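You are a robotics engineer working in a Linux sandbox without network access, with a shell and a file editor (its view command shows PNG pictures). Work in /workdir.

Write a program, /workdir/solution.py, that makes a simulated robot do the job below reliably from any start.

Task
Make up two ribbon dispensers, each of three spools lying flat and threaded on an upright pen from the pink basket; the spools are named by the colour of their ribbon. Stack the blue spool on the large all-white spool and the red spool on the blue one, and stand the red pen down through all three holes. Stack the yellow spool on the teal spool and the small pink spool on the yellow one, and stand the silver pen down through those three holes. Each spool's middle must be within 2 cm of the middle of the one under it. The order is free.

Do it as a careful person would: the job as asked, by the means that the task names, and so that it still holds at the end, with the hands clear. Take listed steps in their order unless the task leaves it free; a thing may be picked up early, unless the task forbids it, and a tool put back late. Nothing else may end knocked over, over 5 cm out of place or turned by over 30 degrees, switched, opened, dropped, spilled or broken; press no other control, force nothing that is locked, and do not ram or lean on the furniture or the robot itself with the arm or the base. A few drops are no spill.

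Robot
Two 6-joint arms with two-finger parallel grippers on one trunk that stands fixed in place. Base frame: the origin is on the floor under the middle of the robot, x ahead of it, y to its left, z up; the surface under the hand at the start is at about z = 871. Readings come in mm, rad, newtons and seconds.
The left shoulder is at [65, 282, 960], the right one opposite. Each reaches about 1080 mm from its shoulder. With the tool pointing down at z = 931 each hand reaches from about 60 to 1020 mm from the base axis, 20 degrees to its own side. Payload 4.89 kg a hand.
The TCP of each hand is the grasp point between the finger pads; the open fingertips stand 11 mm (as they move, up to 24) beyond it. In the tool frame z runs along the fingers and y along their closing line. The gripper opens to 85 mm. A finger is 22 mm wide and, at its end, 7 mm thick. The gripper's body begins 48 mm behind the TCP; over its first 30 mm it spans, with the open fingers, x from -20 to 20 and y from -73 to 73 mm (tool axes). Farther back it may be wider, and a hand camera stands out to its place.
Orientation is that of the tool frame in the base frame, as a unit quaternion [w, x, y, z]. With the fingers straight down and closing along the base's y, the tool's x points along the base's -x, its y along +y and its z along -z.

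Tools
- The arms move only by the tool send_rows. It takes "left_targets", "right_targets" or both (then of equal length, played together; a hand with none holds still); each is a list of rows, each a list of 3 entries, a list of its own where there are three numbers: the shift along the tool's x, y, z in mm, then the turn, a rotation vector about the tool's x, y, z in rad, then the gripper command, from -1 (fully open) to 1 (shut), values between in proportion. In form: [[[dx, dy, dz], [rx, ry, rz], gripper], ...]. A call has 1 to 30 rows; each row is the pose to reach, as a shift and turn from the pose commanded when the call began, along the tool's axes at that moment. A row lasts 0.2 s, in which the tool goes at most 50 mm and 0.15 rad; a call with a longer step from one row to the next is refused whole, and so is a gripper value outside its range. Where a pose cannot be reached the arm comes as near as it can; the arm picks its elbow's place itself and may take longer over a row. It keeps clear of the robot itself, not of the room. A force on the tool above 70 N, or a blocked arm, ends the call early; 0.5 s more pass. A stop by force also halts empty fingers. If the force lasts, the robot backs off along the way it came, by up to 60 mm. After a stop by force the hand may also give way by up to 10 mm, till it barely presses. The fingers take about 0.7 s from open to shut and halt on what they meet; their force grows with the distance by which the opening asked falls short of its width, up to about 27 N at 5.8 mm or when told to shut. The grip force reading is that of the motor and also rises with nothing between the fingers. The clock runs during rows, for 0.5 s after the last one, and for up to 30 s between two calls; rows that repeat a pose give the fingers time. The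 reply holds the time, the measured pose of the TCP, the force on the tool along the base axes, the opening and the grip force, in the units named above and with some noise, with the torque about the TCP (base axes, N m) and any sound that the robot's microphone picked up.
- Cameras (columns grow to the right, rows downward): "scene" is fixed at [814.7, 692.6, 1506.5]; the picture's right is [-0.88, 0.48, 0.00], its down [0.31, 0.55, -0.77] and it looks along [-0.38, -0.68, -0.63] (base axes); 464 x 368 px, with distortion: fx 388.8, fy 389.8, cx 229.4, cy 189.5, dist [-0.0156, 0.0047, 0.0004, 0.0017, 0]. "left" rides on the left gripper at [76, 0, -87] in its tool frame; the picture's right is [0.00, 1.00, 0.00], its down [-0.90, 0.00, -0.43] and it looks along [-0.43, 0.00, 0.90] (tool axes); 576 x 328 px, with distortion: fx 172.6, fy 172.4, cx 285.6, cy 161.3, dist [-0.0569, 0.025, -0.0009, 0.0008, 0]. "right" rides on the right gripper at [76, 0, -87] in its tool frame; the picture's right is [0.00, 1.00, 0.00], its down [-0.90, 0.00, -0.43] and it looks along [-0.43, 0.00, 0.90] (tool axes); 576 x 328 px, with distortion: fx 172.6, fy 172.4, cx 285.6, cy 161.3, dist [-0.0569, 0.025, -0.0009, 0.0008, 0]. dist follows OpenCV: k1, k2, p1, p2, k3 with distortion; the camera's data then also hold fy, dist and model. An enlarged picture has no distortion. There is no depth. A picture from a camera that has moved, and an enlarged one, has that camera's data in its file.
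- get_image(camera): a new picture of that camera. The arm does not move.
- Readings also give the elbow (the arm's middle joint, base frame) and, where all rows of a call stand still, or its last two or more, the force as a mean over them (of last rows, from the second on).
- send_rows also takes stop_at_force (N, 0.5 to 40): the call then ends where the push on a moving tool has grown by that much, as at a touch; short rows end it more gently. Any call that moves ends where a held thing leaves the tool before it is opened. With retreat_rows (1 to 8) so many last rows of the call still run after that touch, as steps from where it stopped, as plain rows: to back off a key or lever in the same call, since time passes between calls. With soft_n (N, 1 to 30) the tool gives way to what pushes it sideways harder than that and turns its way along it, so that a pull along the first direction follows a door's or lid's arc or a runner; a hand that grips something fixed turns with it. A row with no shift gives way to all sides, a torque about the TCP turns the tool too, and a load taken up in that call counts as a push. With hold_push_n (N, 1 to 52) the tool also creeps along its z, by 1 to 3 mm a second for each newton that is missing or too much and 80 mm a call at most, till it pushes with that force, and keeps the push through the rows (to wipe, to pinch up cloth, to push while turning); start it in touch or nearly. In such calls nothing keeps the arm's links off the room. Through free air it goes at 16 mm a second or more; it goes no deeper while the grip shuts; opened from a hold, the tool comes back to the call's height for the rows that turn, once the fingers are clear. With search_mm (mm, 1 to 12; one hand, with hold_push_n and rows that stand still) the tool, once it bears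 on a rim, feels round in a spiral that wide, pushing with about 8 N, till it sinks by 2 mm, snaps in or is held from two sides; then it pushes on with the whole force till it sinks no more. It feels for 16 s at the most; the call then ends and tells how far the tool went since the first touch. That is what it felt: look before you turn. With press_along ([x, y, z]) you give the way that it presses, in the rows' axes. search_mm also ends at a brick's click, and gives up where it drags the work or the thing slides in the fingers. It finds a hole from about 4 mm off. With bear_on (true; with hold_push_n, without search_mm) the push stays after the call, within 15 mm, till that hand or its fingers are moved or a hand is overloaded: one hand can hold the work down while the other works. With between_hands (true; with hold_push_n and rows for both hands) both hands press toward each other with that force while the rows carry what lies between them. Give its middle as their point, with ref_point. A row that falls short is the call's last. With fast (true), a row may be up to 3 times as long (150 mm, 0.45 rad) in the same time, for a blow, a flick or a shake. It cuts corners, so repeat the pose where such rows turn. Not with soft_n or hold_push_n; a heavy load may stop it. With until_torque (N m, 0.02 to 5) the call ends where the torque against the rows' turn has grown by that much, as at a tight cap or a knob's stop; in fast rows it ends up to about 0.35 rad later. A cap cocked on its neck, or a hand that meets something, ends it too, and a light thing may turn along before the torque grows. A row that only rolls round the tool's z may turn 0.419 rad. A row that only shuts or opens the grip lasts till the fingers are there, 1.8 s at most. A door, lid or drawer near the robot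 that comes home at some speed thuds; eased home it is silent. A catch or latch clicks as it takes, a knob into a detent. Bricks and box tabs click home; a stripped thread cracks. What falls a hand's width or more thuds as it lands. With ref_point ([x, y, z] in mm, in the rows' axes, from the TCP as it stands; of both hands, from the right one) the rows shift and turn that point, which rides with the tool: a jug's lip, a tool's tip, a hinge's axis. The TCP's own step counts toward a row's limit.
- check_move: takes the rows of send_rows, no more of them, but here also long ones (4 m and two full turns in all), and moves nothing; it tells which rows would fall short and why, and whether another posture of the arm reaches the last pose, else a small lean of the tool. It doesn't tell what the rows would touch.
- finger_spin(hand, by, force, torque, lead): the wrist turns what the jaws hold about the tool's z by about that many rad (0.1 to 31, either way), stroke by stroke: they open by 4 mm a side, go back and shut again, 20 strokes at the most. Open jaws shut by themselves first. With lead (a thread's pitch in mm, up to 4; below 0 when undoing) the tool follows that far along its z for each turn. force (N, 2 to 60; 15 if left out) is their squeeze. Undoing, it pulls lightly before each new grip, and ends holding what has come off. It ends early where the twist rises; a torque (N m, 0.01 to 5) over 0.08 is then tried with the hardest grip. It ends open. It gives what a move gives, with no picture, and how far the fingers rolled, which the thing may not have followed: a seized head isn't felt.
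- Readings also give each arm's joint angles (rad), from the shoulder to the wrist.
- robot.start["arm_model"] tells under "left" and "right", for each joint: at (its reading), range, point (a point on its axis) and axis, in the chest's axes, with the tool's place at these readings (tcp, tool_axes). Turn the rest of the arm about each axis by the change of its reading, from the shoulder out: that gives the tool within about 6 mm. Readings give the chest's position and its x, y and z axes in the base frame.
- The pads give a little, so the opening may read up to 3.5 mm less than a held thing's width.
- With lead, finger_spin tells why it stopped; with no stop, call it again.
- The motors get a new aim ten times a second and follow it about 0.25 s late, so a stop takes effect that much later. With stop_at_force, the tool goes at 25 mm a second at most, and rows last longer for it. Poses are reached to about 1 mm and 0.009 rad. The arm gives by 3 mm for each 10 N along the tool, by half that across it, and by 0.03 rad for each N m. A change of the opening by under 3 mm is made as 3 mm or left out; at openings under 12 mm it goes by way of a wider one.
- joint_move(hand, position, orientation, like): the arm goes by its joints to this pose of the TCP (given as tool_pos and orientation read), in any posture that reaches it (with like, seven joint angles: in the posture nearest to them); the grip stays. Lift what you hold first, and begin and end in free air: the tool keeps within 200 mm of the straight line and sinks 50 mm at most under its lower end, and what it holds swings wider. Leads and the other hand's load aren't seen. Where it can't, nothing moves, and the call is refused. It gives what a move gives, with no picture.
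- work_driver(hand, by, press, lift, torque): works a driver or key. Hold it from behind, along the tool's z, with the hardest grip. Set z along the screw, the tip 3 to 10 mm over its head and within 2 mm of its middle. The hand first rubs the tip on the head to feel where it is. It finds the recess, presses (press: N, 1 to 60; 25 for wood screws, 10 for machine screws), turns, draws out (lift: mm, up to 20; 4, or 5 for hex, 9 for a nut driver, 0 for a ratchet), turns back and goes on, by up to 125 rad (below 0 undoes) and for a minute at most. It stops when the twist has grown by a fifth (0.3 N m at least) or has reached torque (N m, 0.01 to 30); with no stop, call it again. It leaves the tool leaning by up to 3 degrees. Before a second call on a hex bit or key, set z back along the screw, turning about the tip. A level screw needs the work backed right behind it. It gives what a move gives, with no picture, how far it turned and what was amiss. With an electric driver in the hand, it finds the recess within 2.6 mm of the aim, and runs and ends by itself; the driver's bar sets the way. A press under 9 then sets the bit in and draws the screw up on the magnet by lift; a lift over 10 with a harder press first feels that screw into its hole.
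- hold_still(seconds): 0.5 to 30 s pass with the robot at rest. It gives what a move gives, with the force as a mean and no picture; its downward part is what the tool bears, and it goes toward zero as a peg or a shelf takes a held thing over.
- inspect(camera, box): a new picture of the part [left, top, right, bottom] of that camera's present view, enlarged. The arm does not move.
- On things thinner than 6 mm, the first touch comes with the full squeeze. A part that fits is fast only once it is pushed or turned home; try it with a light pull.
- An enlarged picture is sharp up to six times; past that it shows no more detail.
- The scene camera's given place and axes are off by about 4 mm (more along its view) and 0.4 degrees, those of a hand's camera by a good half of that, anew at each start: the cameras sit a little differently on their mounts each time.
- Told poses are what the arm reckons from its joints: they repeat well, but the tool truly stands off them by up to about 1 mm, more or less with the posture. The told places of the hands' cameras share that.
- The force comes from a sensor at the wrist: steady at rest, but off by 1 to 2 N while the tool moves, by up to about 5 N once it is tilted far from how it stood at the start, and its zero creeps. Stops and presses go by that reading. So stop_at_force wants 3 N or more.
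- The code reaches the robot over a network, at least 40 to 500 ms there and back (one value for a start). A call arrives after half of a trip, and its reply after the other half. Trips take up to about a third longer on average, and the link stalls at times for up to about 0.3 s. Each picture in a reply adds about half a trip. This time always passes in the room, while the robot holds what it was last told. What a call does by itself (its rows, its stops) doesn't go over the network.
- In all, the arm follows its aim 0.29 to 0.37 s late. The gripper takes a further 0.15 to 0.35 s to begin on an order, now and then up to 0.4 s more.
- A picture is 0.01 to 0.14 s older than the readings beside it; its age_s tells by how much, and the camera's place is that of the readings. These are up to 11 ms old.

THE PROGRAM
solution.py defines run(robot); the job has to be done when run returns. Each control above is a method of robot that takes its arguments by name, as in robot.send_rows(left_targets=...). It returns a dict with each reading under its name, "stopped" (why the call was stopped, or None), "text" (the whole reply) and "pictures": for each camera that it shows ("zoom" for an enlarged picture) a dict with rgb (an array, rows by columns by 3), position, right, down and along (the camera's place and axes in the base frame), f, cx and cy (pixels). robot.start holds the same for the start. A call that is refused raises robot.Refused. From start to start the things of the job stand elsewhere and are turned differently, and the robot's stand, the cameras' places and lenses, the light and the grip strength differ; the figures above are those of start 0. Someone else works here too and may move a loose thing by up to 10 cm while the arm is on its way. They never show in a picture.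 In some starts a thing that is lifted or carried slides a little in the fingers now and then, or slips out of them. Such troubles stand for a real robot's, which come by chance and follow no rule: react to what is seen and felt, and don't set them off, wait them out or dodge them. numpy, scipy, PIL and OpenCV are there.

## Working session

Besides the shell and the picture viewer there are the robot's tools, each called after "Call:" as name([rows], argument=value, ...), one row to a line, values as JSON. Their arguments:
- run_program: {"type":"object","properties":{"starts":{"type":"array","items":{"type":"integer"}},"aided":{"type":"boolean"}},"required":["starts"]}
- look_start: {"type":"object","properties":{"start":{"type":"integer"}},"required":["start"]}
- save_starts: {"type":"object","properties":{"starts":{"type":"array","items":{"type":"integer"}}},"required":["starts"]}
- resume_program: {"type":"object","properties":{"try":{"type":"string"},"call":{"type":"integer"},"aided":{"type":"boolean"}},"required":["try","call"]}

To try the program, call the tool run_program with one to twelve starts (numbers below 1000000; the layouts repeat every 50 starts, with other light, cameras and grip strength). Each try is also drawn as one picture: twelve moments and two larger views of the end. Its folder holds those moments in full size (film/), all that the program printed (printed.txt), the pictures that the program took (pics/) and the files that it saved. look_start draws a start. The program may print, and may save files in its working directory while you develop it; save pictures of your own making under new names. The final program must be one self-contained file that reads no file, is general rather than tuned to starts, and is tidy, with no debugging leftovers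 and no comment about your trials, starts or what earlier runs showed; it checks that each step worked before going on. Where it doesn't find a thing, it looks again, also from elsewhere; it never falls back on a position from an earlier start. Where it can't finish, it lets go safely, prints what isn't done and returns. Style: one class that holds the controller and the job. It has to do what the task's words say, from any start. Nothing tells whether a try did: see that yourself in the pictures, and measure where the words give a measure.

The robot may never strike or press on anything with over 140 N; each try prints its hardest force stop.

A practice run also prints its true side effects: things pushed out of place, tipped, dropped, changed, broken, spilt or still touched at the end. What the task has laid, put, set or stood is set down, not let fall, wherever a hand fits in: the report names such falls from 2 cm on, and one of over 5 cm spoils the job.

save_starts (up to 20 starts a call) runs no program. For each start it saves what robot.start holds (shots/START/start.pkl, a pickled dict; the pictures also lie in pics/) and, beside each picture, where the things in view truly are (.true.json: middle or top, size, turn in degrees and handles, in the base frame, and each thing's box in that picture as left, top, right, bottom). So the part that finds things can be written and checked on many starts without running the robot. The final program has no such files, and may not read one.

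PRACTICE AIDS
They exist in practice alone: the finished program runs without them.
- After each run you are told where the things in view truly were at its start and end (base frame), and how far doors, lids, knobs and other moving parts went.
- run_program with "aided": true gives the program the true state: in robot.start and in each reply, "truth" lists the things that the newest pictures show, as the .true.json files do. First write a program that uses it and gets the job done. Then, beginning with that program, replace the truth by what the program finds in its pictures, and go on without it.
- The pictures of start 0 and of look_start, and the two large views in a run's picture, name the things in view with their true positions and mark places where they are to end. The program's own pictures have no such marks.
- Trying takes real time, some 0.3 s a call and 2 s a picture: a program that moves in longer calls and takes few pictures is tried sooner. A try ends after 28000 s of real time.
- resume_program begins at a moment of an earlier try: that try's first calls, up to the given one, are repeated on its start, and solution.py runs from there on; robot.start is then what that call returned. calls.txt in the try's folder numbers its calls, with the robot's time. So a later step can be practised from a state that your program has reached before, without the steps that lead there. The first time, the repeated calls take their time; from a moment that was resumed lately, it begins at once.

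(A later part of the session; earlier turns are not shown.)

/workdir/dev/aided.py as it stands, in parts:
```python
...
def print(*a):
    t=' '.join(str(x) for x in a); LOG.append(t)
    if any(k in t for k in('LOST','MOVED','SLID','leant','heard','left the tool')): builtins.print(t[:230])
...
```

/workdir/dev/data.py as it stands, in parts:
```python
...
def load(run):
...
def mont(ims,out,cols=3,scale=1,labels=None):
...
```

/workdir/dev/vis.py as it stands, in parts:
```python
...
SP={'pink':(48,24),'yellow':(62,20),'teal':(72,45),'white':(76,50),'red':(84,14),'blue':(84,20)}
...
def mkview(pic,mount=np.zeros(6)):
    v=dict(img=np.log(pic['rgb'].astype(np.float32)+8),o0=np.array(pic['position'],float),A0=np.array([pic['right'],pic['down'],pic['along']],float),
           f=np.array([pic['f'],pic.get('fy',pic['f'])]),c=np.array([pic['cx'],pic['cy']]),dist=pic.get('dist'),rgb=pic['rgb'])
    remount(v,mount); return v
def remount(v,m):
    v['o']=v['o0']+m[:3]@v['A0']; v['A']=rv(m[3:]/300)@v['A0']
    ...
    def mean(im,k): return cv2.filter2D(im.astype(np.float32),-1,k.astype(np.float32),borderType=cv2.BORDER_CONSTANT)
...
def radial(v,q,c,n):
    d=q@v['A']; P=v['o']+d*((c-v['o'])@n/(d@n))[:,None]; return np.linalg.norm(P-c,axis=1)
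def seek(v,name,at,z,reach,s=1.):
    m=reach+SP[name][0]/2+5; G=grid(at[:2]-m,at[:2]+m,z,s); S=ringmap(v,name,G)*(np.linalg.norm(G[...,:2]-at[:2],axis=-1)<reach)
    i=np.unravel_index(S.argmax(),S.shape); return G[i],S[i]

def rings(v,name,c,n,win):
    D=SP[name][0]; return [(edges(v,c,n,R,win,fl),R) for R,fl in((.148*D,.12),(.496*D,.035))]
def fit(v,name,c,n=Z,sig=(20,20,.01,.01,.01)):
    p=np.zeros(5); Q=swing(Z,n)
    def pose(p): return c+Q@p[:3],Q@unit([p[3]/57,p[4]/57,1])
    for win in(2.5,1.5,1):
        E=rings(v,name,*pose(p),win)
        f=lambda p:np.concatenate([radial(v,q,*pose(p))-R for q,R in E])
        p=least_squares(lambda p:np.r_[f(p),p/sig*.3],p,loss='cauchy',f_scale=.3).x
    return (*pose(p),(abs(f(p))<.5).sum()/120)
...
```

View /workdir/tmp/a.png

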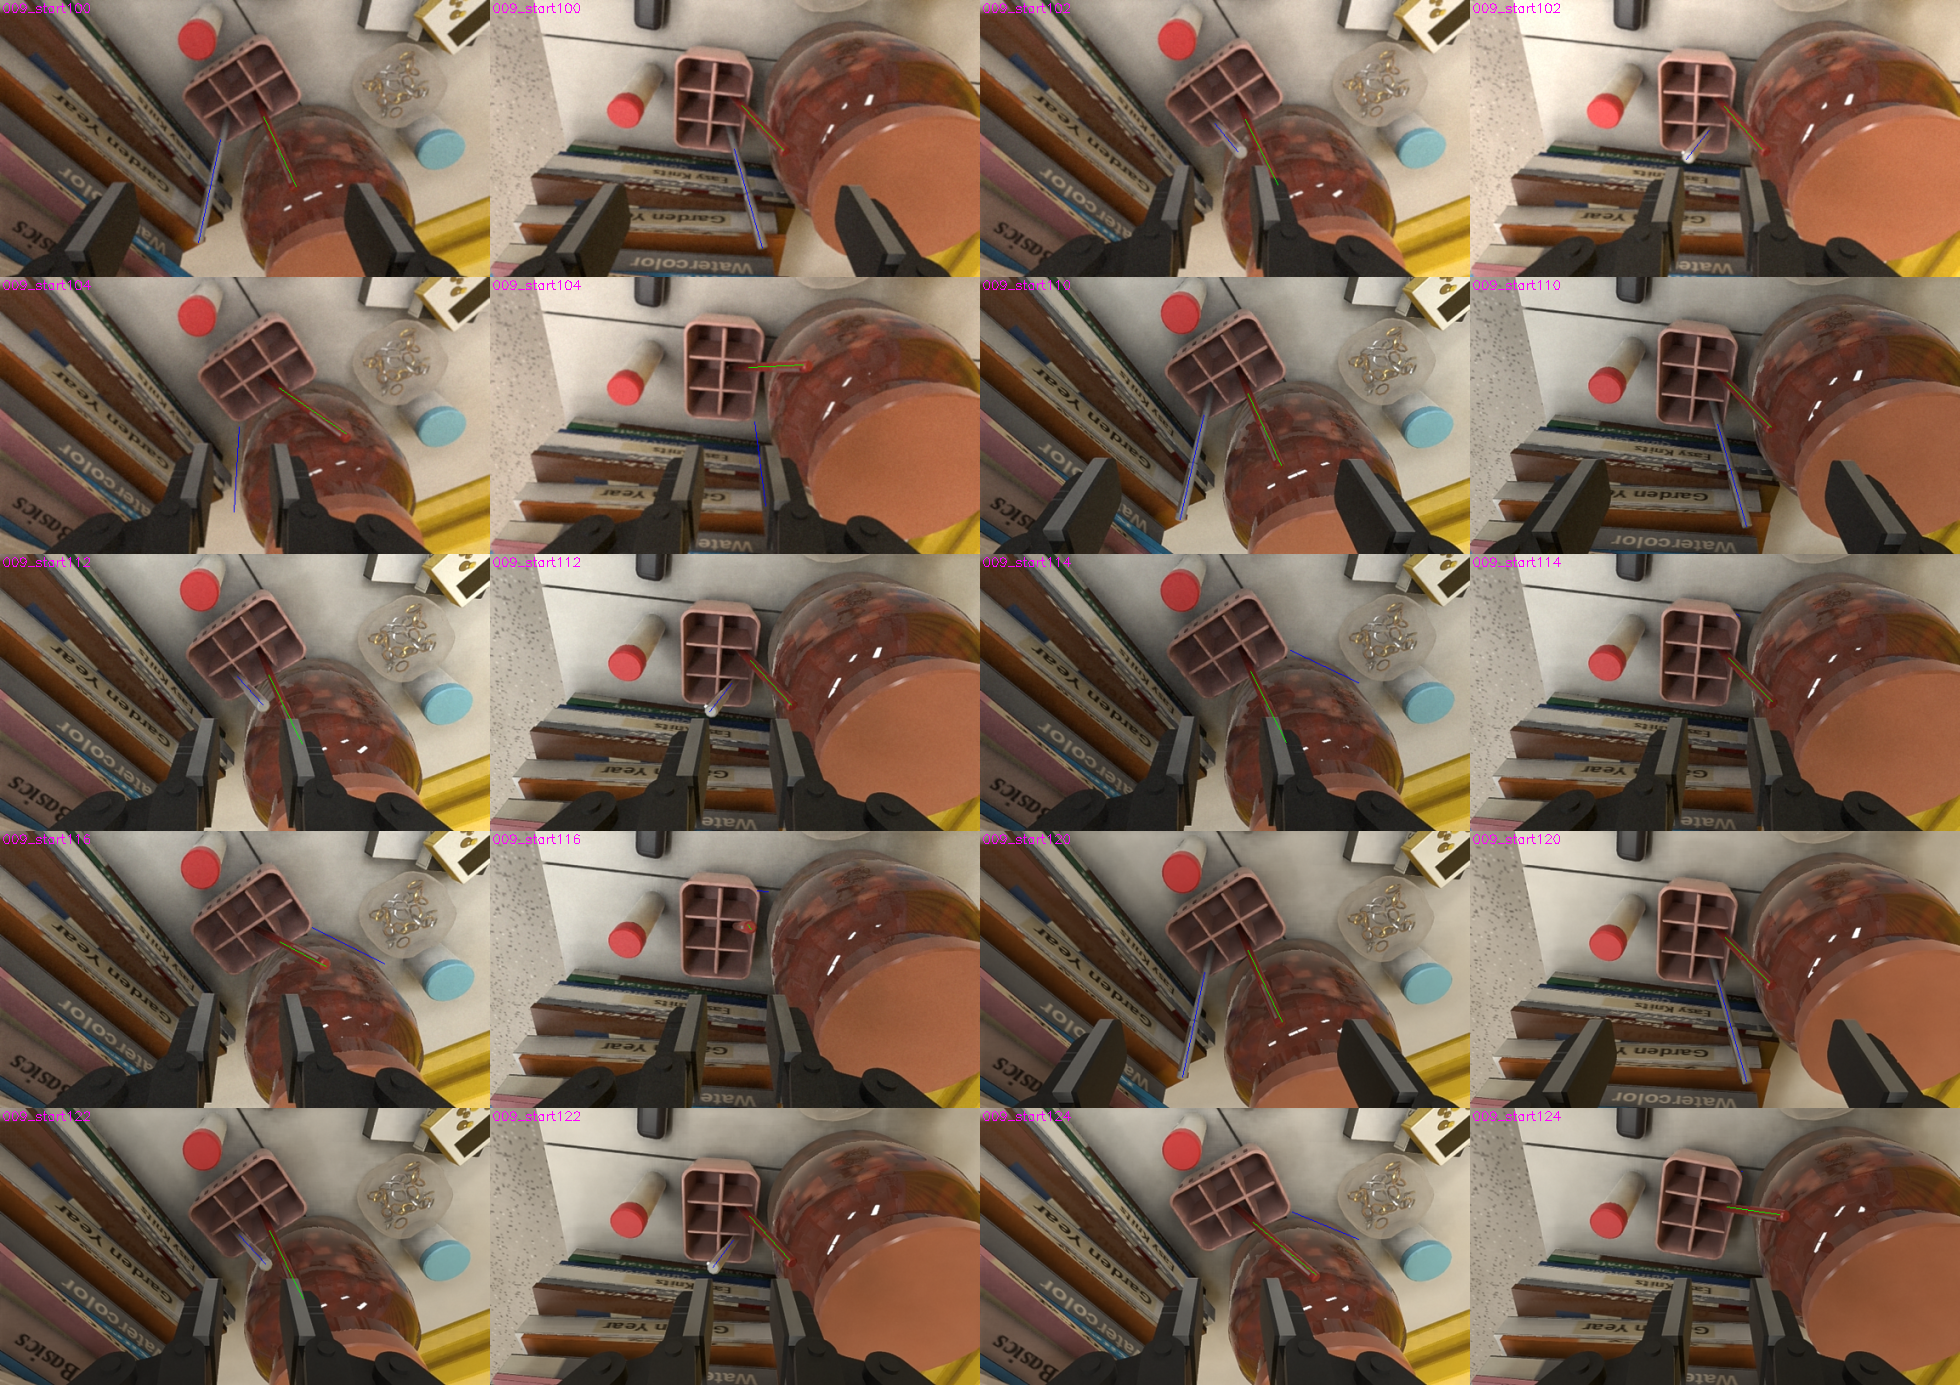

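```bash
cd /workdir && sed -i "s/c=np.array(\[pic\['cx'\],pic\['cy'\]\])/c=np.array([pic['cx'],pic['cy']])-.5/" dev/vis.py && cat > tmp/v9.py <<'E'
import sys; sys.path.insert(0,'dev')
from data import *; from vis import *
import glob,os,time
runs=[os.path.basename(r) for r in sorted(glob.glob('runs/009*'))]
if not os.path.exists('tmp/obs.pkl'):
  A={}
  for run in runs:
    Dd=load(run); T={}
    for d in Dd[:11]: T.update(d['T'])
    obs=[]; test=[]
    for j,d in enumerate(Dd[1:]):
        t=d['tag'].split()
        if not d['zoom'] or not t or t[0] not in('survey','calib','pre','side','high'): continue
        v=mkview(d['pic']); v['cam']=d['cam']; v['j']=j
        for i,k in enumerate(SP):
            if t[0] in('pre','high') and t[-1]!=k: continue
            tr=T[k] if j<10 else d['T'].get(k)
            if not tr or tr['tilt']>1: continue
            c0=np.array(tr['centre'])+Z*SP[k][1]/2; c,sc=seek(v,k,c0,c0[2],12)
            if sc<.35: continue
            c,n,q=fit(v,k,c,sig=(20,20,6,.01,.01))
            if q>.6: (obs if j<10 else test).append((v,i,rings(v,k,c,n,1),c0))
    for o in obs+test: o[0].pop('img',0); o[0].pop('rgb',0)
    A[run]=obs,test
  pickle.dump(A,open('tmp/obs.pkl','wb'))
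A=pickle.load(open('tmp/obs.pkl','rb')); M={}
for wp,fs in((1.5,1e-5),(1.5,.01),(4,1e-5),(8,1e-5)):
  EL=[]
  for run,(O,test) in A.items():
    V={id(o[0]):o[0] for o in O}.values(); tops=np.zeros((6,3))
    for o in O: tops[o[1]]=o[3]
    def f(p):
        for v in V: remount(v,p[:6] if v['cam']=='left' else p[6:12])
        C=tops+np.c_[p[12:24].reshape(6,2),np.zeros(6)]
        return np.concatenate([(radial(v,q*[1,1,1+p[24+(v['cam']!='left')]],C[i],Z)-R) for v,i,E,_ in O for q,R in E])
    def g(p): r=f(p); return np.r_[r/(1+(r/.5)**2)**.25,p[:12]/([2.5]*3+[1.3]*3+[2.5]*3+[1.3]*3)*wp,p[24:]/fs*wp]
    p=least_squares(g,np.zeros(26),x_scale=[1]*24+[.003]*2).x; r=f(p); e=p[12:24].reshape(6,2); et={'left':[],'right':[]}
    for v,i,E,c0 in test:
        remount(v,p[:6] if v['cam']=='left' else p[6:12])
        et[v['cam']].append(least_squares(lambda x:np.concatenate([radial(v,q*[1,1,1+p[24+(v['cam']!='left')]],c0+x,Z)-R for q,R in E]),np.zeros(3),loss='soft_l1',f_scale=.3).x)
    print(run[4:].ljust(7),'L',p[:6].round(1),'R',p[6:12].round(1),p[24:]*100,'sd',e.std(0).round(1),'res %.2f'%np.median(abs(r)),'testL',np.mean(et['left'],0).round(1),'testR',np.mean(et['right'],0).round(1) if et['right'] else ''); EL+=et['left']
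    if wp==4: M[run]=p[:12]
  print(wp,fs,'rms',np.sqrt(np.mean(np.square(EL),0)))
pickle.dump(M,open('tmp/mounts.pkl','wb'))
E
time python tmp/v9.py
```

```text
start10 L [ 1.1 -0.8 -2.5  1.1 -0.1 -1.1] R [ 2.8  0.4 -3.   1.1  1.6  0.6] [-0. -0.] sd [0.2 0.2] res 0.24 testL [-0.9 -0.4  0.7] testR [-3.  -1.9  1.9]
start11 L [ 2.2 -0.3 -2.8  0.7  0.3  0.2] R [-2.8  0.4  3.4  1.  -0.4  0.8] [-0.  0.] sd [0.3 0.2] res 0.25 testL [-0.5 -0.4  0.3] testR [-0.1 -0.1  0.5]
start12 L [-1.1  0.1  2.4 -0.3  0.7  0.3] R [-3.  -1.2  2.1  0.1 -1.6  0.9] [0. 0.] sd [0.2 0.2] res 0.17 testL [ 0.  -0.1  0.2] testR [ 1.4 -0.4  0.1]
start3  L [-1.8 -0.8  0.9  0.2 -1.1  0.2] R [ 2.  -2.2 -0.1  0.4 -1.   2.4] [-0.  0.] sd [0.2 0.2] res 0.21 testL [-1.2 -0.1  0.3] testR 
start4  L [ 0.2  0.8 -0.3 -0.3 -0.7 -0.2] R [ 1.  -1.4 -0.5  0.3  0.8 -0.6] [-0.  0.] sd [0.2 0.3] res 0.20 testL [-0.1 -0.3  0.2] testR [-0.8 -1.9  1.9]
start5  L [ 0.6 -0.4 -3.3 -0.2  0.2 -1.2] R [ 3.   2.2  2.3 -0.9  2.3 -1.2] [-0.  0.] sd [0.3 0.5] res 0.22 testL [-0.3 -0.1  0.6] testR [-3.3 -1.   2. ]
start7  L [ 0.1 -0.6 -1.5  0.2 -0.6 -1. ] R [ 2.7 -1.1  3.   0.3 -0.8  0.6] [-0.  0.] sd [0.3 0.5] res 0.20 testL [-0.2  0.3  0.7] testR [-2.   0.8  3.2]
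start9  L [ 2.3 -1.2 -1.   0.8  0.  -0. ] R [ 0.2 -0.2  4.4  0.2  0.8  0.4] [-0.  0.] sd [0.2 0.3] res 0.16 testL [0.5 0.5 0. ] testR [0.1 0.6 1.3]
1.5 1e-05 rms [0.65 0.41 0.62]
start10 L [ 1.  -0.6 -1.2  0.9 -0.1 -1.1] R [ 2.6  0.6 -1.5  0.9  1.5  0.6] [-0.42 -0.49] sd [0.2 0.2] res 0.24 testL [-0.6 -0.5  0.3] testR [-2.6 -1.5  1.4]
start11 L [ 2.3 -0.1 -1.   0.5  0.3  0.2] R [-2.8  0.4  3.4  1.  -0.4  0.9] [-0.57 -0.  ] sd [0.3 0.2] res 0.24 testL [-0.1 -0.3 -0.4] testR [-0.1 -0.2  0.5]
start12 L [-1.1 -0.1  0.8 -0.1  0.7  0.2] R [-3.  -1.5 -0.1  0.4 -1.5  0.8] [0.58 0.69] sd [0.2 0.2] res 0.16 testL [-0.2 -0.1  0.8] testR [ 1.  -1.4  0.7]
start3  L [-1.7 -0.7  1.   0.2 -1.1  0.2] R [ 2.1 -2.3 -1.3  0.5 -1.   2.3] [-0.01  0.33] sd [0.2 0.2] res 0.21 testL [-1.2 -0.1  0.2] testR 
start4  L [ 0.3  0.8  0.  -0.3 -0.6 -0.3] R [ 1.  -1.4 -0.7  0.3  0.8 -0.6] [-0.1   0.05] sd [0.2 0.3] res 0.20 testL [-0.1 -0.3  0.1] testR [-0.8 -2.   1.9]
start5  L [ 0.7 -0.2 -1.7 -0.5  0.2 -1.1] R [ 3.1  2.   1.4 -0.7  2.3 -1.2] [-0.51  0.26] sd [0.4 0.5] res 0.22 testL [-0.  0.  0.] testR [-3.5 -1.3  2.3]
start7  L [ 0.2 -0.5 -0.5  0.1 -0.5 -1.1] R [ 2.7 -1.4  1.4  0.5 -0.9  0.5] [-0.31  0.48] sd [0.4 0.5] res 0.20 testL [0.1 0.3 0.3] testR [-2.3  0.3  3.6]
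start9  L [ 2.3 -1.2 -0.2  0.7 -0.  -0.1] R [ 0.2 -0.7  2.4  0.6  0.7  0.4] [-0.24  0.61] sd [0.2 0.3] res 0.16 testL [ 0.6  0.5 -0.3] testR [-0.2 -0.1  1.9]
1.5 0.01 rms [0.55 0.42 0.5 ]
start10 L [ 0.9 -0.2 -1.7  0.6 -0.2 -0.5] R [ 1.2  0.7 -2.1  0.9  0.5  0.8] [-0. -0.] sd [0.3 0.3] res 0.26 testL [-0.3 -0.6  0.1] testR [-1.9 -1.5  1.7]
start11 L [ 1.7  0.2 -2.7  0.3 -0.1 -0.3] R [-2.1  0.7  3.   0.6  0.1  0.4] [-0.  0.] sd [0.2 0.3] res 0.26 testL [-0.2 -0.6  0.2] testR [-0.7 -0.4  0.5]
start12 L [-1.  -0.1  2.  -0.2  0.7 -0.4] R [-1.9 -1.1  1.5  0.  -0.7  0.3] [0. 0.] sd [0.1 0.1] res 0.19 testL [-0.1 -0.1  0.6] testR [ 0.6 -0.1  0.4]
start3  L [-0.8 -0.5  0.8  0.1 -0.3 -0.6] R [ 2.5 -1.7 -0.3  0.1 -0.6  1.5] [ 0. -0.] sd [0.1 0.2] res 0.23 testL [-1.1  0.3  0.4] testR 
start4  L [ 0.4  0.5 -0.2 -0.  -0.5  0.1] R [ 0.4 -1.1 -0.4  0.1  0.4 -0.2] [-0. -0.] sd [0.3 0.4] res 0.21 testL [-0.2 -0.2  0.1] testR [-0.4 -2.1  2. ]
start5  L [ 0.2 -0.6 -3.2 -0.1 -0.2  0.1] R [ 1.1  1.7  2.2 -0.5  0.8 -0.3] [-0.  0.] sd [0.2 0.1] res 0.25 testL [-0.3 -0.3  0.5] testR [-2.4 -1.4  2.1]
start7  L [ 0.4 -0.5 -1.6  0.1 -0.3 -0.7] R [ 2.5 -0.8  2.5  0.  -1.   0.7] [-0.  0.] sd [0.2 0.4] res 0.21 testL [-0.1  0.4  0.8] testR [-2.1  0.2  3.3]
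start9  L [ 2.1 -0.8 -1.3  0.4 -0.2  0. ] R [-0.3 -0.1  3.6  0.   0.5  0.4] [-0.  0.] sd [0.  0.2] res 0.16 testL [0.5 0.4 0.3] testR [-0.2 -0.2  1.4]
4 1e-05 rms [0.49 0.5  0.57]
start10 L [ 0.8  0.2 -0.7  0.2 -0.2 -0.3] R [ 0.6  1.1 -0.9  0.7  0.   0.5] [-0. -0.] sd [0.5 0.6] res 0.29 testL [ 0.2 -0.7 -0.7] testR [-1.3 -0.7  1.5]
start11 L [ 1.4  0.3 -2.2  0.2 -0.3 -0.2] R [-1.7  0.9  2.   0.3  0.4  0.3] [-0.  0.] sd [0.3 0.3] res 0.31 testL [ 0.  -0.8 -0.2] testR [-1.4 -1.2  0.6]
start12 L [-1.2 -0.2  1.3 -0.1  0.6 -0.3] R [-1.2 -0.9  0.7 -0.1 -0.1  0.2] [0. 0.] sd [0.3 0.1] res 0.22 testL [-0.4 -0.   1.2] testR [-0.1 -0.3  0.6]
start3  L [-0.4 -0.4  0.7 -0.   0.1 -0.6] R [ 2.4 -1.3 -0.4 -0.2 -0.7  1. ] [ 0. -0.] sd [0.1 0.4] res 0.25 testL [-1.   0.4  0.6] testR 
start4  L [ 0.6  0.4 -0.1  0.1 -0.3  0.1] R [ 0.1 -0.7 -0.2 -0.1  0.2 -0.1] [-0. -0.] sd [0.4 0.4] res 0.22 testL [-0.2 -0.2 -0. ] testR [-0.1 -2.1  2. ]
start5  L [ 0.2 -0.6 -2.7 -0.1 -0.1  0.1] R [ 0.4  1.2  2.  -0.2  0.2 -0.2] [-0.  0.] sd [0.1 0.1] res 0.28 testL [-0.1 -0.2  0. ] testR [-2.3 -1.7  2. ]
start7  L [ 0.5 -0.3 -1.5 -0.  -0.2 -0.6] R [ 2.3 -0.6  1.8 -0.2 -0.9  0.6] [-0.  0.] sd [0.2 0.4] res 0.22 testL [-0.   0.4  0.7] testR [-2.4 -0.4  3.5]
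start9  L [ 1.8 -0.4 -1.5  0.1 -0.3 -0. ] R [-0.6 -0.1  2.5 -0.1  0.3  0.2] [-0.  0.] sd [0.1 0.2] res 0.20 testL [0.6 0.2 0.5] testR [-0.9 -1.3  1.6]
8 1e-05 rms [0.5  0.61 0.74]
real	2m15.690s
user	2m2.890s
sys	0m1.563s
```

```bash
cd /workdir && cat > tmp/v1.py <<'E'
import sys; sys.path.insert(0,'dev')
from data import *
import glob,os
ims=[];lab=[]
for run in sorted(glob.glob('runs/009*'))+sorted(glob.glob('runs/008*')):
    D=load(os.path.basename(run))
    for i,d in enumerate(D):
        if d['tag']=='side' and i+1<len(D) and D[i+1]['cam']=='scene': ims.append(D[i+1]['pic']['rgb']); lab.append(run[-7:])
print(len(ims))
mont(ims[:15],'tmp/a.png',5,.8,lab)
S=pickle.load(open('shots/0/start.pkl','rb')); print(S['arm_model']['left']['range'],S['arm_model']['right']['range'])
E
python tmp/v1.py; grep -n -B6 -A3 "left the tool" runs/008_start8/log.txt runs/008_start8/printed.txt | cut -c1-260; ls runs/008_start8
```

```text
10
[[-2.96706, 2.96706], [-1.65806, 1.95477], [0.0, 0.0], [0.03491, 2.86234], [-1.15192, 4.76475], [-2.96706, 2.96706], [-3.05433, 3.05433]] [[-2.96706, 2.96706], [-1.65806, 1.95477], [0.0, 0.0], [0.03491, 2.86234], [-1.15192, 4.76475], [-2.96706, 2.96706], [-3.05433, 3.05433]]
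runs/008_start8/printed.txt-82-147.9 left [ 703.8 -324.1 1018.5] e [-0.86  0.49  1.17] [-3. -4. -4.] F [-2.5, 3.7, -4.6] w 35.2 0.0  
runs/008_start8/printed.txt-83-149.6 left grip 0 -> 8.1 24.9 F [-2.4, 4.1, -2.7] 
runs/008_start8/printed.txt-84-   CHANGED red pen [ 734. -332.  947.] -> [ 731. -331.  947.] tilt 21
runs/008_start8/printed.txt-85-153.6 left [ 705.9 -364.4 1131.4] e [-0.92  1.23  1.41] [-4.  2. -5.] F [-2.4, 2.7, -4.0] w 7.5 25.2  
runs/008_start8/printed.txt-86-   CHANGED silver pen [ 710. -353.  956.] -> [ 710. -370. 1063.] tilt 2
runs/008_start8/printed.txt-87-rel [51.78 -0.37 42.84]
runs/008_start8/printed.txt:88:158.9 left [ 814.2  111.8 1124.3] e [-0.95 -0.58  0.31] [-3. -1. -4.] F [-2.8, 0.9, -3.2] w 0.0 20.1 stopped in row 22 (left hand): the held thing left the tool; the commanded pose is now the measured one ['heard: thud']
runs/008_start8/printed.txt-89-   CHANGED silver pen [ 710. -370. 1063.] -> [783.  87. 875.] tilt 90
runs/008_start8/printed.txt-90-LOST silver pen
runs/008_start8/printed.txt-91-161.6 left grip 50 -> 50.1 0.0 F [-3.1, 1.5, -2.9] 
calls.txt
film
film.png
out.pkl
pics
printed.txt
solution.pygrep: runs/008_start8/log.txt: No such file or directory
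```

View /workdir/tmp/a.png

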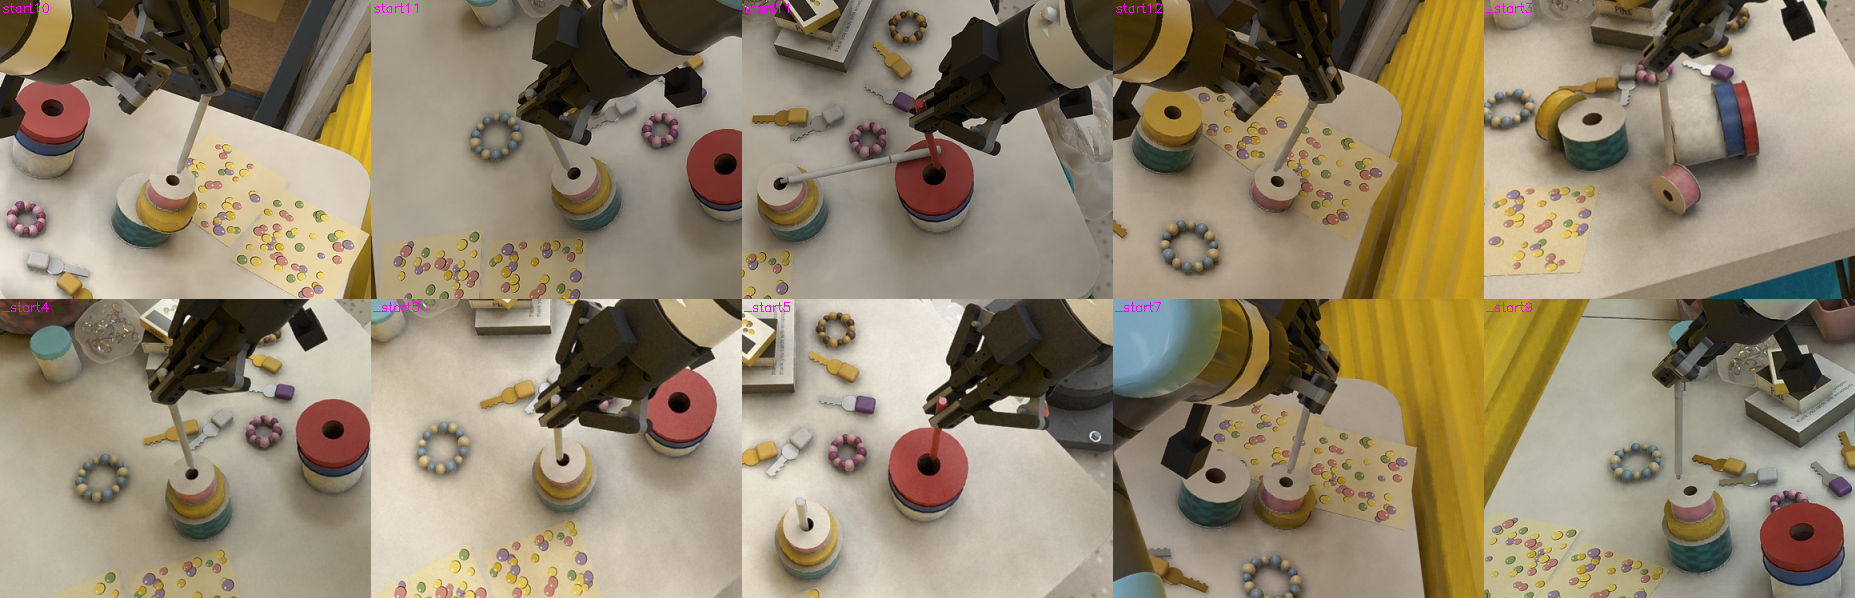

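```bash
cd /workdir && cut -c1-200 runs/009_start5/log.txt | head -120
```

```text
2.2 left [ 637.2  219.9 1095.1] e [ 0.07 -0.1  -0.05] [ 0. -1.  0.] F [-1.1, 0.3, 0.2] w 85.2 0.1  
6.1 left [ 717.3  235.3 1110.5] e [-0.02  0.11 -0.22] [-0.  1. -3.] F [0.0, 0.0, -0.2] w 85.2 0.1  
11.9 left [ 717.   205.4 1111. ] e [-0.32  0.59  0.28] [ 4.  2. -1.] F [-0.7, -0.2, -0.3] w 85.2 0.1  
15.8 left [ 560.1  399.5 1180. ] e [ 0.1 -0.5  0. ] [ 4. -0. -0.] F [0.1, -0.5, -0.1] w 85.2 0.2  
18.8 right [ 645.5   42.  1110.2] e [-0.74 -0.31 -0.4 ] [-4. -1. -0.] F [0.6, 0.4, -0.3] w 85.2 0.1  
21.7 right [ 626.9  155.9 1106.3] e [-0.27 -0.14 -0.45] [-2. -4. -1.] F [0.6, -0.1, 0.4] w 85.2 0.1  
25.6 right [ 499.4 -229.9 1200.5] e [-0.6  0.1  0.5] [ 0. -4.  2.] F [0.1, 0.7, 0.0] w 85.2 0.1  
yaw (np.float64(21.5), 50)
29.2 left [ 736.7  286.3 1009.6] e [-0.3  0.3 -0.4] [-3.  1. -2.] F [-0.4, -0.1, 0.1] w 78.4 0.0  
31.0 left [737.  286.1 935.9] e [ 0.   0.1 -0.1] [-4.  3. -4.] F [-0.7, -0.5, -0.1] w 78.4 0.1  
32.6 left [736.9 285.9 910.4] e [-0.1  -0.1   0.35] [-4.  3. -4.] F [-0.4, 0.0, -0.3] w 78.4 0.1  
34.1 left [736.9 286.  892.1] e [-0.1   0.   -0.24] [-4.  3. -4.] F [-0.1, -0.2, 0.2] w 78.4 0.0  
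36.1 left grip 0 -> 60.8 21.3 F [-0.1, -0.5, 0.3] 
38.1 left [736.9 286.  954. ] e [-0.1   0.   -0.34] [-4.  3. -4.] F [-0.2, -0.6, -0.7] w 60.8 20.6  
40.9 left [924.5 225.2 969.6] e [-0.14  0.09  0.26] [-4.  3. -4.] F [-0.3, -0.2, -0.6] w 60.8 20.2  
   CHANGED 40.9 ('yellow',) yellow [737. 286. 881.] -> [925. 225. 958.] tilt 0
43.1 left [870.  160.  954.2] e [ 0.    0.   -0.14] [-4.  0. -4.] F [0.0, 0.2, -0.3] w 60.8 20.9  
   CHANGED 43.1 ('yellow',) yellow [925. 225. 958.] -> [870. 160. 943.] tilt 0
rel yellow [0. 0. 0.]
45.0 left [869.8 160.  942.5] e [-0.2   0.   -0.34] [-4.  0. -4.] F [-0.2, -0.5, -0.4] w 60.8 20.4  
46.3 left [869.9 160.1 937.2] e [-0.1   0.1   6.36] [-4.  3. -4.] F [0.4, -0.2, 0.7] w 60.8 20.9 stopped in row 1 (left hand): the force on the tool changed by as much as was asked; the commanded pose
47.7 left grip 78 -> 78.1 0.0 F [0.6, -0.1, 0.2] 
49.7 left [869.8 160.2 987. ] e [-0.1  0.1 -0.2] [0. 0. 0.] F [-0.1, 0.1, -0.5] w 78.1 0.1  
   CHANGED 49.7 ('yellow',) yellow [870. 160. 943.] -> [870. 160. 926.] tilt 0
placed yellow [ 0.  0. 33.]
yaw (24.7, -30)
53.4 left [ 844.6  284.8 1010.3] e [-0.4 -0.2  0.3] [-3. -3.  6.] F [-0.4, -0.6, -0.6] w 84.9 0.0  
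55.3 left [844.6 284.9 936.7] e [-0.4 -0.1  0.7] [ 8. -2.  6.] F [-0.1, -0.3, 0.1] w 84.9 0.1  
56.9 left [846.9 289.6 918.3] e [-0.55  0.36  0.16] [ 3. -1.  4.] F [0.0, -0.2, -0.6] w 84.9 0.0  
60.6 left [842.9 281.8 885.3] e [-0.3  -0.08  0.06] [2. 1. 6.] F [-0.8, -0.6, 0.5] w 84.9 0.2  
62.7 left grip 0 -> 82.8 20.9 F [-0.5, -0.3, 0.4] 
   CHANGED 62.7 ('blue',) blue [845. 285. 881.] -> [843. 282. 881.] tilt 0
64.9 left [842.5 281.9 962.6] e [-0.7   0.02  0.36] [2. 1. 6.] F [-0.4, 0.1, -0.6] w 82.8 20.7  
67.3 left [803.3 146.9 976.6] e [-0.51 -0.48 -0.64] [2. 1. 6.] F [0.3, 0.2, -0.4] w 82.8 20.6  
   CHANGED 67.3 ('blue',) blue [843. 282. 881.] -> [803. 147. 972.] tilt 0
69.5 left [729.8 189.4 962. ] e [-0.4  -0.48 -0.24] [2. 1. 6.] F [0.1, -0.5, 0.3] w 82.8 20.0  
   CHANGED 69.5 ('blue',) blue [803. 147. 972.] -> [730. 189. 957.] tilt 0
rel blue [ 0. -1. -1.]
71.6 left [730.1 190.  941.7] e [-0.1  -0.88 -0.54] [2. 1. 6.] F [-0.5, -0.4, -0.6] w 82.8 20.6  
73.0 left [730.2 190.2 935.6] e [ 0.   -0.68  5.36] [2. 1. 6.] F [-0.6, -0.4, 0.9] w 82.8 21.2 stopped in row 1 (left hand): the force on the tool changed by as much as was asked; the commanded pose n
74.5 left grip 85 -> 85.2 0.1 F [-0.1, -0.4, 0.2] 
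76.5 left [729.8 190.1 985.6] e [-0.4 -0.1  0. ] [0. 0. 0.] F [0.2, -0.3, -0.9] w 85.2 0.1  
   CHANGED 76.5 ('blue',) blue [730. 189. 957.] -> [730. 190. 931.] tilt 0
placed blue [ 0.  0. 35.]
yaw (24.4, 60)
80.6 left [ 652.6  107.4 1010. ] e [-0.4  0.4  0. ] [ 3. -5. -4.] F [0.0, -0.2, -0.6] w 64.5 0.1  
82.4 left [652.6 107.3 939.4] e [-0.4  0.3 -0.6] [ 3. -5. -4.] F [0.1, -0.6, 0.6] w 64.5 0.0  
84.1 left [652.8 107.2 918.2] e [-0.2   0.2  -0.14] [ 3. -5. -4.] F [0.5, 0.2, -0.1] w 64.5 0.1  
85.9 left [652.9 107.4 895.3] e [-0.1   0.4   0.06] [ 4. -2. -4.] F [-1.0, 0.3, -0.1] w 64.5 0.1  
88.1 left grip 0 -> 45.9 20.4 F [-1.1, 0.1, 0.0] 
90.3 left [652.6 107.1 977.1] e [-0.4   0.1  -0.14] [ 4. -2. -4.] F [-0.5, -0.2, -0.4] w 45.9 20.6  
93.9 left [912.5 233.4 993. ] e [ 0.   -0.21  0.76] [ 3. -5. -4.] F [-0.4, 0.0, -0.3] w 45.9 21.2  
   CHANGED 93.9 ('pink',) pink [653. 107. 883.] -> [912. 233. 981.] tilt 0
96.2 left [869.9 160.  977.9] e [-0.1   0.    0.66] [ 3. -5. -4.] F [0.6, -0.4, -0.5] w 45.9 20.6  
   CHANGED 96.2 ('pink',) pink [912. 233. 981.] -> [870. 160. 966.] tilt 0
rel pink [0. 0. 1.]
98.0 left [869.8 159.7 966. ] e [-0.2  -0.3   0.76] [ 3. -5. -4.] F [-0.2, -0.4, -0.6] w 45.9 20.7  
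99.4 left [869.4 159.9 960. ] e [-0.6  -0.1   6.76] [ 4. -2. -4.] F [0.2, -0.5, 0.1] w 45.9 20.7 stopped in row 1 (left hand): the force on the tool changed by as much as was asked; the commanded pose
100.8 left grip 64 -> 63.9 0.1 F [0.1, -0.2, -0.2] 
102.7 left [ 870.   159.9 1009.9] e [ 0.6  0.  -0.1] [0. 0. 0.] F [-0.1, -0.3, -0.4] w 63.9 0.2  
   CHANGED 102.7 ('pink',) pink [870. 160. 966.] -> [869. 160. 948.] tilt 0
placed pink [-1.  0. 22.]
yaw (25.0, 0)
106.8 left [ 614.9  207.9 1009.5] e [-0.1 -0.1 -0.5] [-4. -4.  4.] F [0.0, -0.5, 0.5] w 85.2 0.0  
108.8 left [615.4 207.5 929.4] e [ 0.4 -0.5 -0.6] [-4. -4.  4.] F [-0.1, -0.7, 0.0] w 85.2 0.1  
110.5 left [615.  212.4 911.7] e [ 0.   -0.49 -0.44] [-3. -6.  4.] F [-0.2, -0.4, 0.1] w 85.2 0.0  
114.1 left [615.8 203.6 884.6] e [ 0.8  -0.8  -0.64] [-6.  2.  6.] F [-0.2, -0.8, -0.4] w 85.2 0.0  
116.1 left grip 0 -> 84.0 20.8 F [-0.9, 0.2, -0.1] 
   CHANGED 116.1 ('red',) red [615. 208. 878.] -> [615. 204. 878.] tilt 0
118.5 left [615.3 203.9 986. ] e [ 0.3  -0.5  -0.24] [-4.  0.  6.] F [0.0, 0.1, -0.3] w 84.0 20.3  
121.5 left [ 815.3  190.7 1001.5] e [0.3  0.3  0.26] [-4.  0.  6.] F [0.3, -0.3, -0.9] w 84.0 20.7  
   CHANGED 121.5 ('red',) red [615. 204. 878.] -> [815. 191. 995.] tilt 0
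123.7 left [729.9 190.5 985.4] e [-0.1   0.1  -0.84] [-4.  0.  6.] F [0.0, -0.2, -0.7] w 84.0 20.6  
   CHANGED 123.7 ('red',) red [815. 191. 995.] -> [729. 190. 979.] tilt 0
rel red [-1.  0. -0.]
125.8 left [731.2 190.2 961.7] e [ 0.2  -0.2   0.46] [-4.  0.  6.] F [0.1, -0.3, -0.5] w 84.0 20.5  
127.1 left [730.8 190.  954.8] e [-0.2  -0.4   5.56] [-2.  0.  6.] F [-0.5, -0.3, 1.2] w 84.0 20.4 stopped in row 1 (left hand): the force on the tool changed by as much as was asked; the commanded po
128.7 left grip 85 -> 85.2 0.0 F [-0.3, 0.3, -0.3] 
130.7 left [ 731.   189.8 1004.5] e [ 0.2 -0.2 -0.3] [0. 0. 0.] F [-0.4, -0.3, -0.9] w 85.2 0.1  
   CHANGED 130.7 ('red',) red [729. 190. 979.] -> [730. 190. 948.] tilt 0
placed red [ 0.  0. 17.]
133.9 left [ 560.2  330.7 1149.3] e [ 0.2  0.7 -0.7] [-2.  2. -4.] F [-0.2, 0.3, 0.0] w 85.2 0.0  
136.3 right [ 713.6 -265.3 1129.1] e [-0.06  0.25  0.89] [-2. -5.  2.] F [1.1, -0.1, 0.3] w 85.2 0.0  
139.2 right [ 763.7 -236.2 1129.3] e [-0.31  0.28  1.09] [-3. -2.  1.] F [0.4, 0.2, 0.7] w 85.2 0.2  
141.8 right [ 804.7 -358.7 1075.2] e [0.34 0.96 1.24] [ 1. -5.  0.] F [0.1, 0.2, 0.4] w 50.5 0.0  
144.4 right [ 793.4 -365.2 1037.1] e [-0.22  0.98  1.12] [ 1. -5.  0.] F [0.6, -0.4, 1.5] w 49.9 0.1  
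146.5 right grip 0 -> 8.1 20.8 F [-0.2, -0.5, 3.0] 
   CHANGED 146.5 ('red pen', 'silver pen') silver pen [ 781. -346.  952.] -> [ 775. -347.  954.] tilt 25
151.4 right [ 757.9 -274.6 1041.2] e [0.92 0.54 1.46] [ 4. -1. -2.] F [1.2, -1.6, 0.6] w 7.8 20.7  
152.8 right grip 25 -> 24.8 0.1 F [1.3, -1.4, 0.6] 
154.2 right [ 758.2 -245.6 1068.5] e [0.18 0.72 1.04] [ 4. -1. -2.] F [1.2, -1.2, 1.0] w 24.8 0.1  
   CHANGED 154.2 ('red pen', 'silver pen') silver pen [ 775. -347.  954.] -> [ 763. -305.  956.] tilt 21
157.8 right [ 713.4 -265.1 1129.9] e [-0.26  0.45  1.69] [-1. -1.  0.] F [1.0, 0.4, 0.7] w 24.8 0.1  
160.6 right [ 763.6 -235.8 1129.9] e [-0.41  0.68  1.69] [-2. -1. -1.] F [0.7, 0.3, 0.5] w 24.8 0.1  
164.1 right [ 529.7 -290.  1230.6] e [-0.3  0.   0.6] [ 0. -8. -0.] F [1.7, 0.0, 1.0] w 24.8 0.0  
pen [ 763. -305.  956.] [0.   0.32 0.95] 45.98094812768477
169.1 left [ 732.5 -239.6 1043.7] e [-1.96  0.28 -0.11] [ 0. -1.  1.] F [0.1, 0.1, 1.6] w 35.6 0.0  
172.2 left [ 755.7 -277.2 1019.7] e [-1.87 -0.2   0.14] [1. 1. 0.] F [0.1, -0.1, 2.7] w 35.6 0.0  
173.8 left grip 0 -> 7.8 20.1 F [0.4, 0.2, 3.9] 
   CHANGED 173.8 ('red pen', 'silver pen') silver pen [ 763. -305.  956.] -> [ 760. -304.  956.] tilt 20
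   CHANGED 173.8 ('red pen', 'silver pen') red pen [ 784. -283.  947.] -> [ 781. -281.  947.] tilt 21
177.2 left [ 744.1 -303.3 1114.1] e [-2.16 -0.07  0.42] [-1. -4. -9.] F [-0.4, -0.9, 1.4] w 7.8 20.7  
   CHANGED 177.2 ('red pen', 'silver pen') silver pen [ 760. -304.  956.] -> [ 755. -316. 1047.] tilt 10
rel [44.89 -1.59 51.65]
182.6 left [ 863.9  162.6 1127.6] e [ 0.08 -0.74  0.43] [ 2. -3. -4.] F [-0.2, -1.5, 2.6] w 7.8 21.0  
   CHANGED 182.6 ('red pen', 'silver pen') silver pen [ 755. -316. 1047.] -> [ 871.  160. 1058.] tilt 2
187.1 right [ 802.4   76.1 1200.3] e [-0.95  0.69  1.63] [-2. -3.  2.] F [1.6, 1.1, 0.1] w 24.8 0.1  
rel silver pen [0.27 1.26 1.16]
189.0 left [ 862.9  162.1 1127.4] e [ 0.08 -0.24  0.23] [ 2. -3. -4.] F [-0.2, -1.0, 2.3] w 7.8 20.3  
194.2 left [ 863.   162.  1025.3] e [ 0.18 -0.34  5.13] [ 2. -3. -4.] F [-0.9, -1.4, 3.9] w 7.8 20.7 stopped in row 3 (left hand): the force on the tool changed by as much as was asked; the commanded 
   CHANGED 194.2 ('red pen', 'silver pen') silver pen [ 870.  161. 1058.] -> [870. 160. 956.] tilt 2
196.0 left grip 35 -> 35.6 0.1 F [-0.9, -1.6, 3.2] 
198.3 left [ 821.9  174.7 1067.1] e [ 0.04 -0.57  0.19] [0. 0. 0.] F [0.5, -1.5, 1.8] w 35.6 0.0  
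   CHANGED 198.3 ('red pen', 'silver pen') silver pen [870. 160. 956.] -> [873. 159. 956.] tilt 0
200.4 left [ 821.5  175.2 1136.8] e [-0.36 -0.07 -0.11] [0. 0. 0.] F [-0.7, -0.8, 2.1] w 35.6 0.0  
pen end [873. 159. 956.] [869. 160. 948.]
203.6 right [ 539.4 -199.7 1211.8] e [-0.6  0.3  1.8] [-4. -3.  3.] F [1.1, 0.6, 0.8] w 24.8 0.0  
206.3 right [ 713.2 -265.5 1130.3] e [-0.46  0.05  2.09] [-6.  2. -2.] F [0.1, 0.5, 0.6] w 24.8 0.1  
209.2 right [ 763.7 -236.2 1130.6] e [-0.31  0.28  2.39] [-3.  3.  2.] F [0.5, -0.1, 0.3] w 24.8 0.1  
213.2 right [ 793.7 -279.  1066.8] e [-0.66 -0.13  2.51] [ 0.  0. -1.] F [0.4, 0.5, 0.5] w 21.7 0.1  
```

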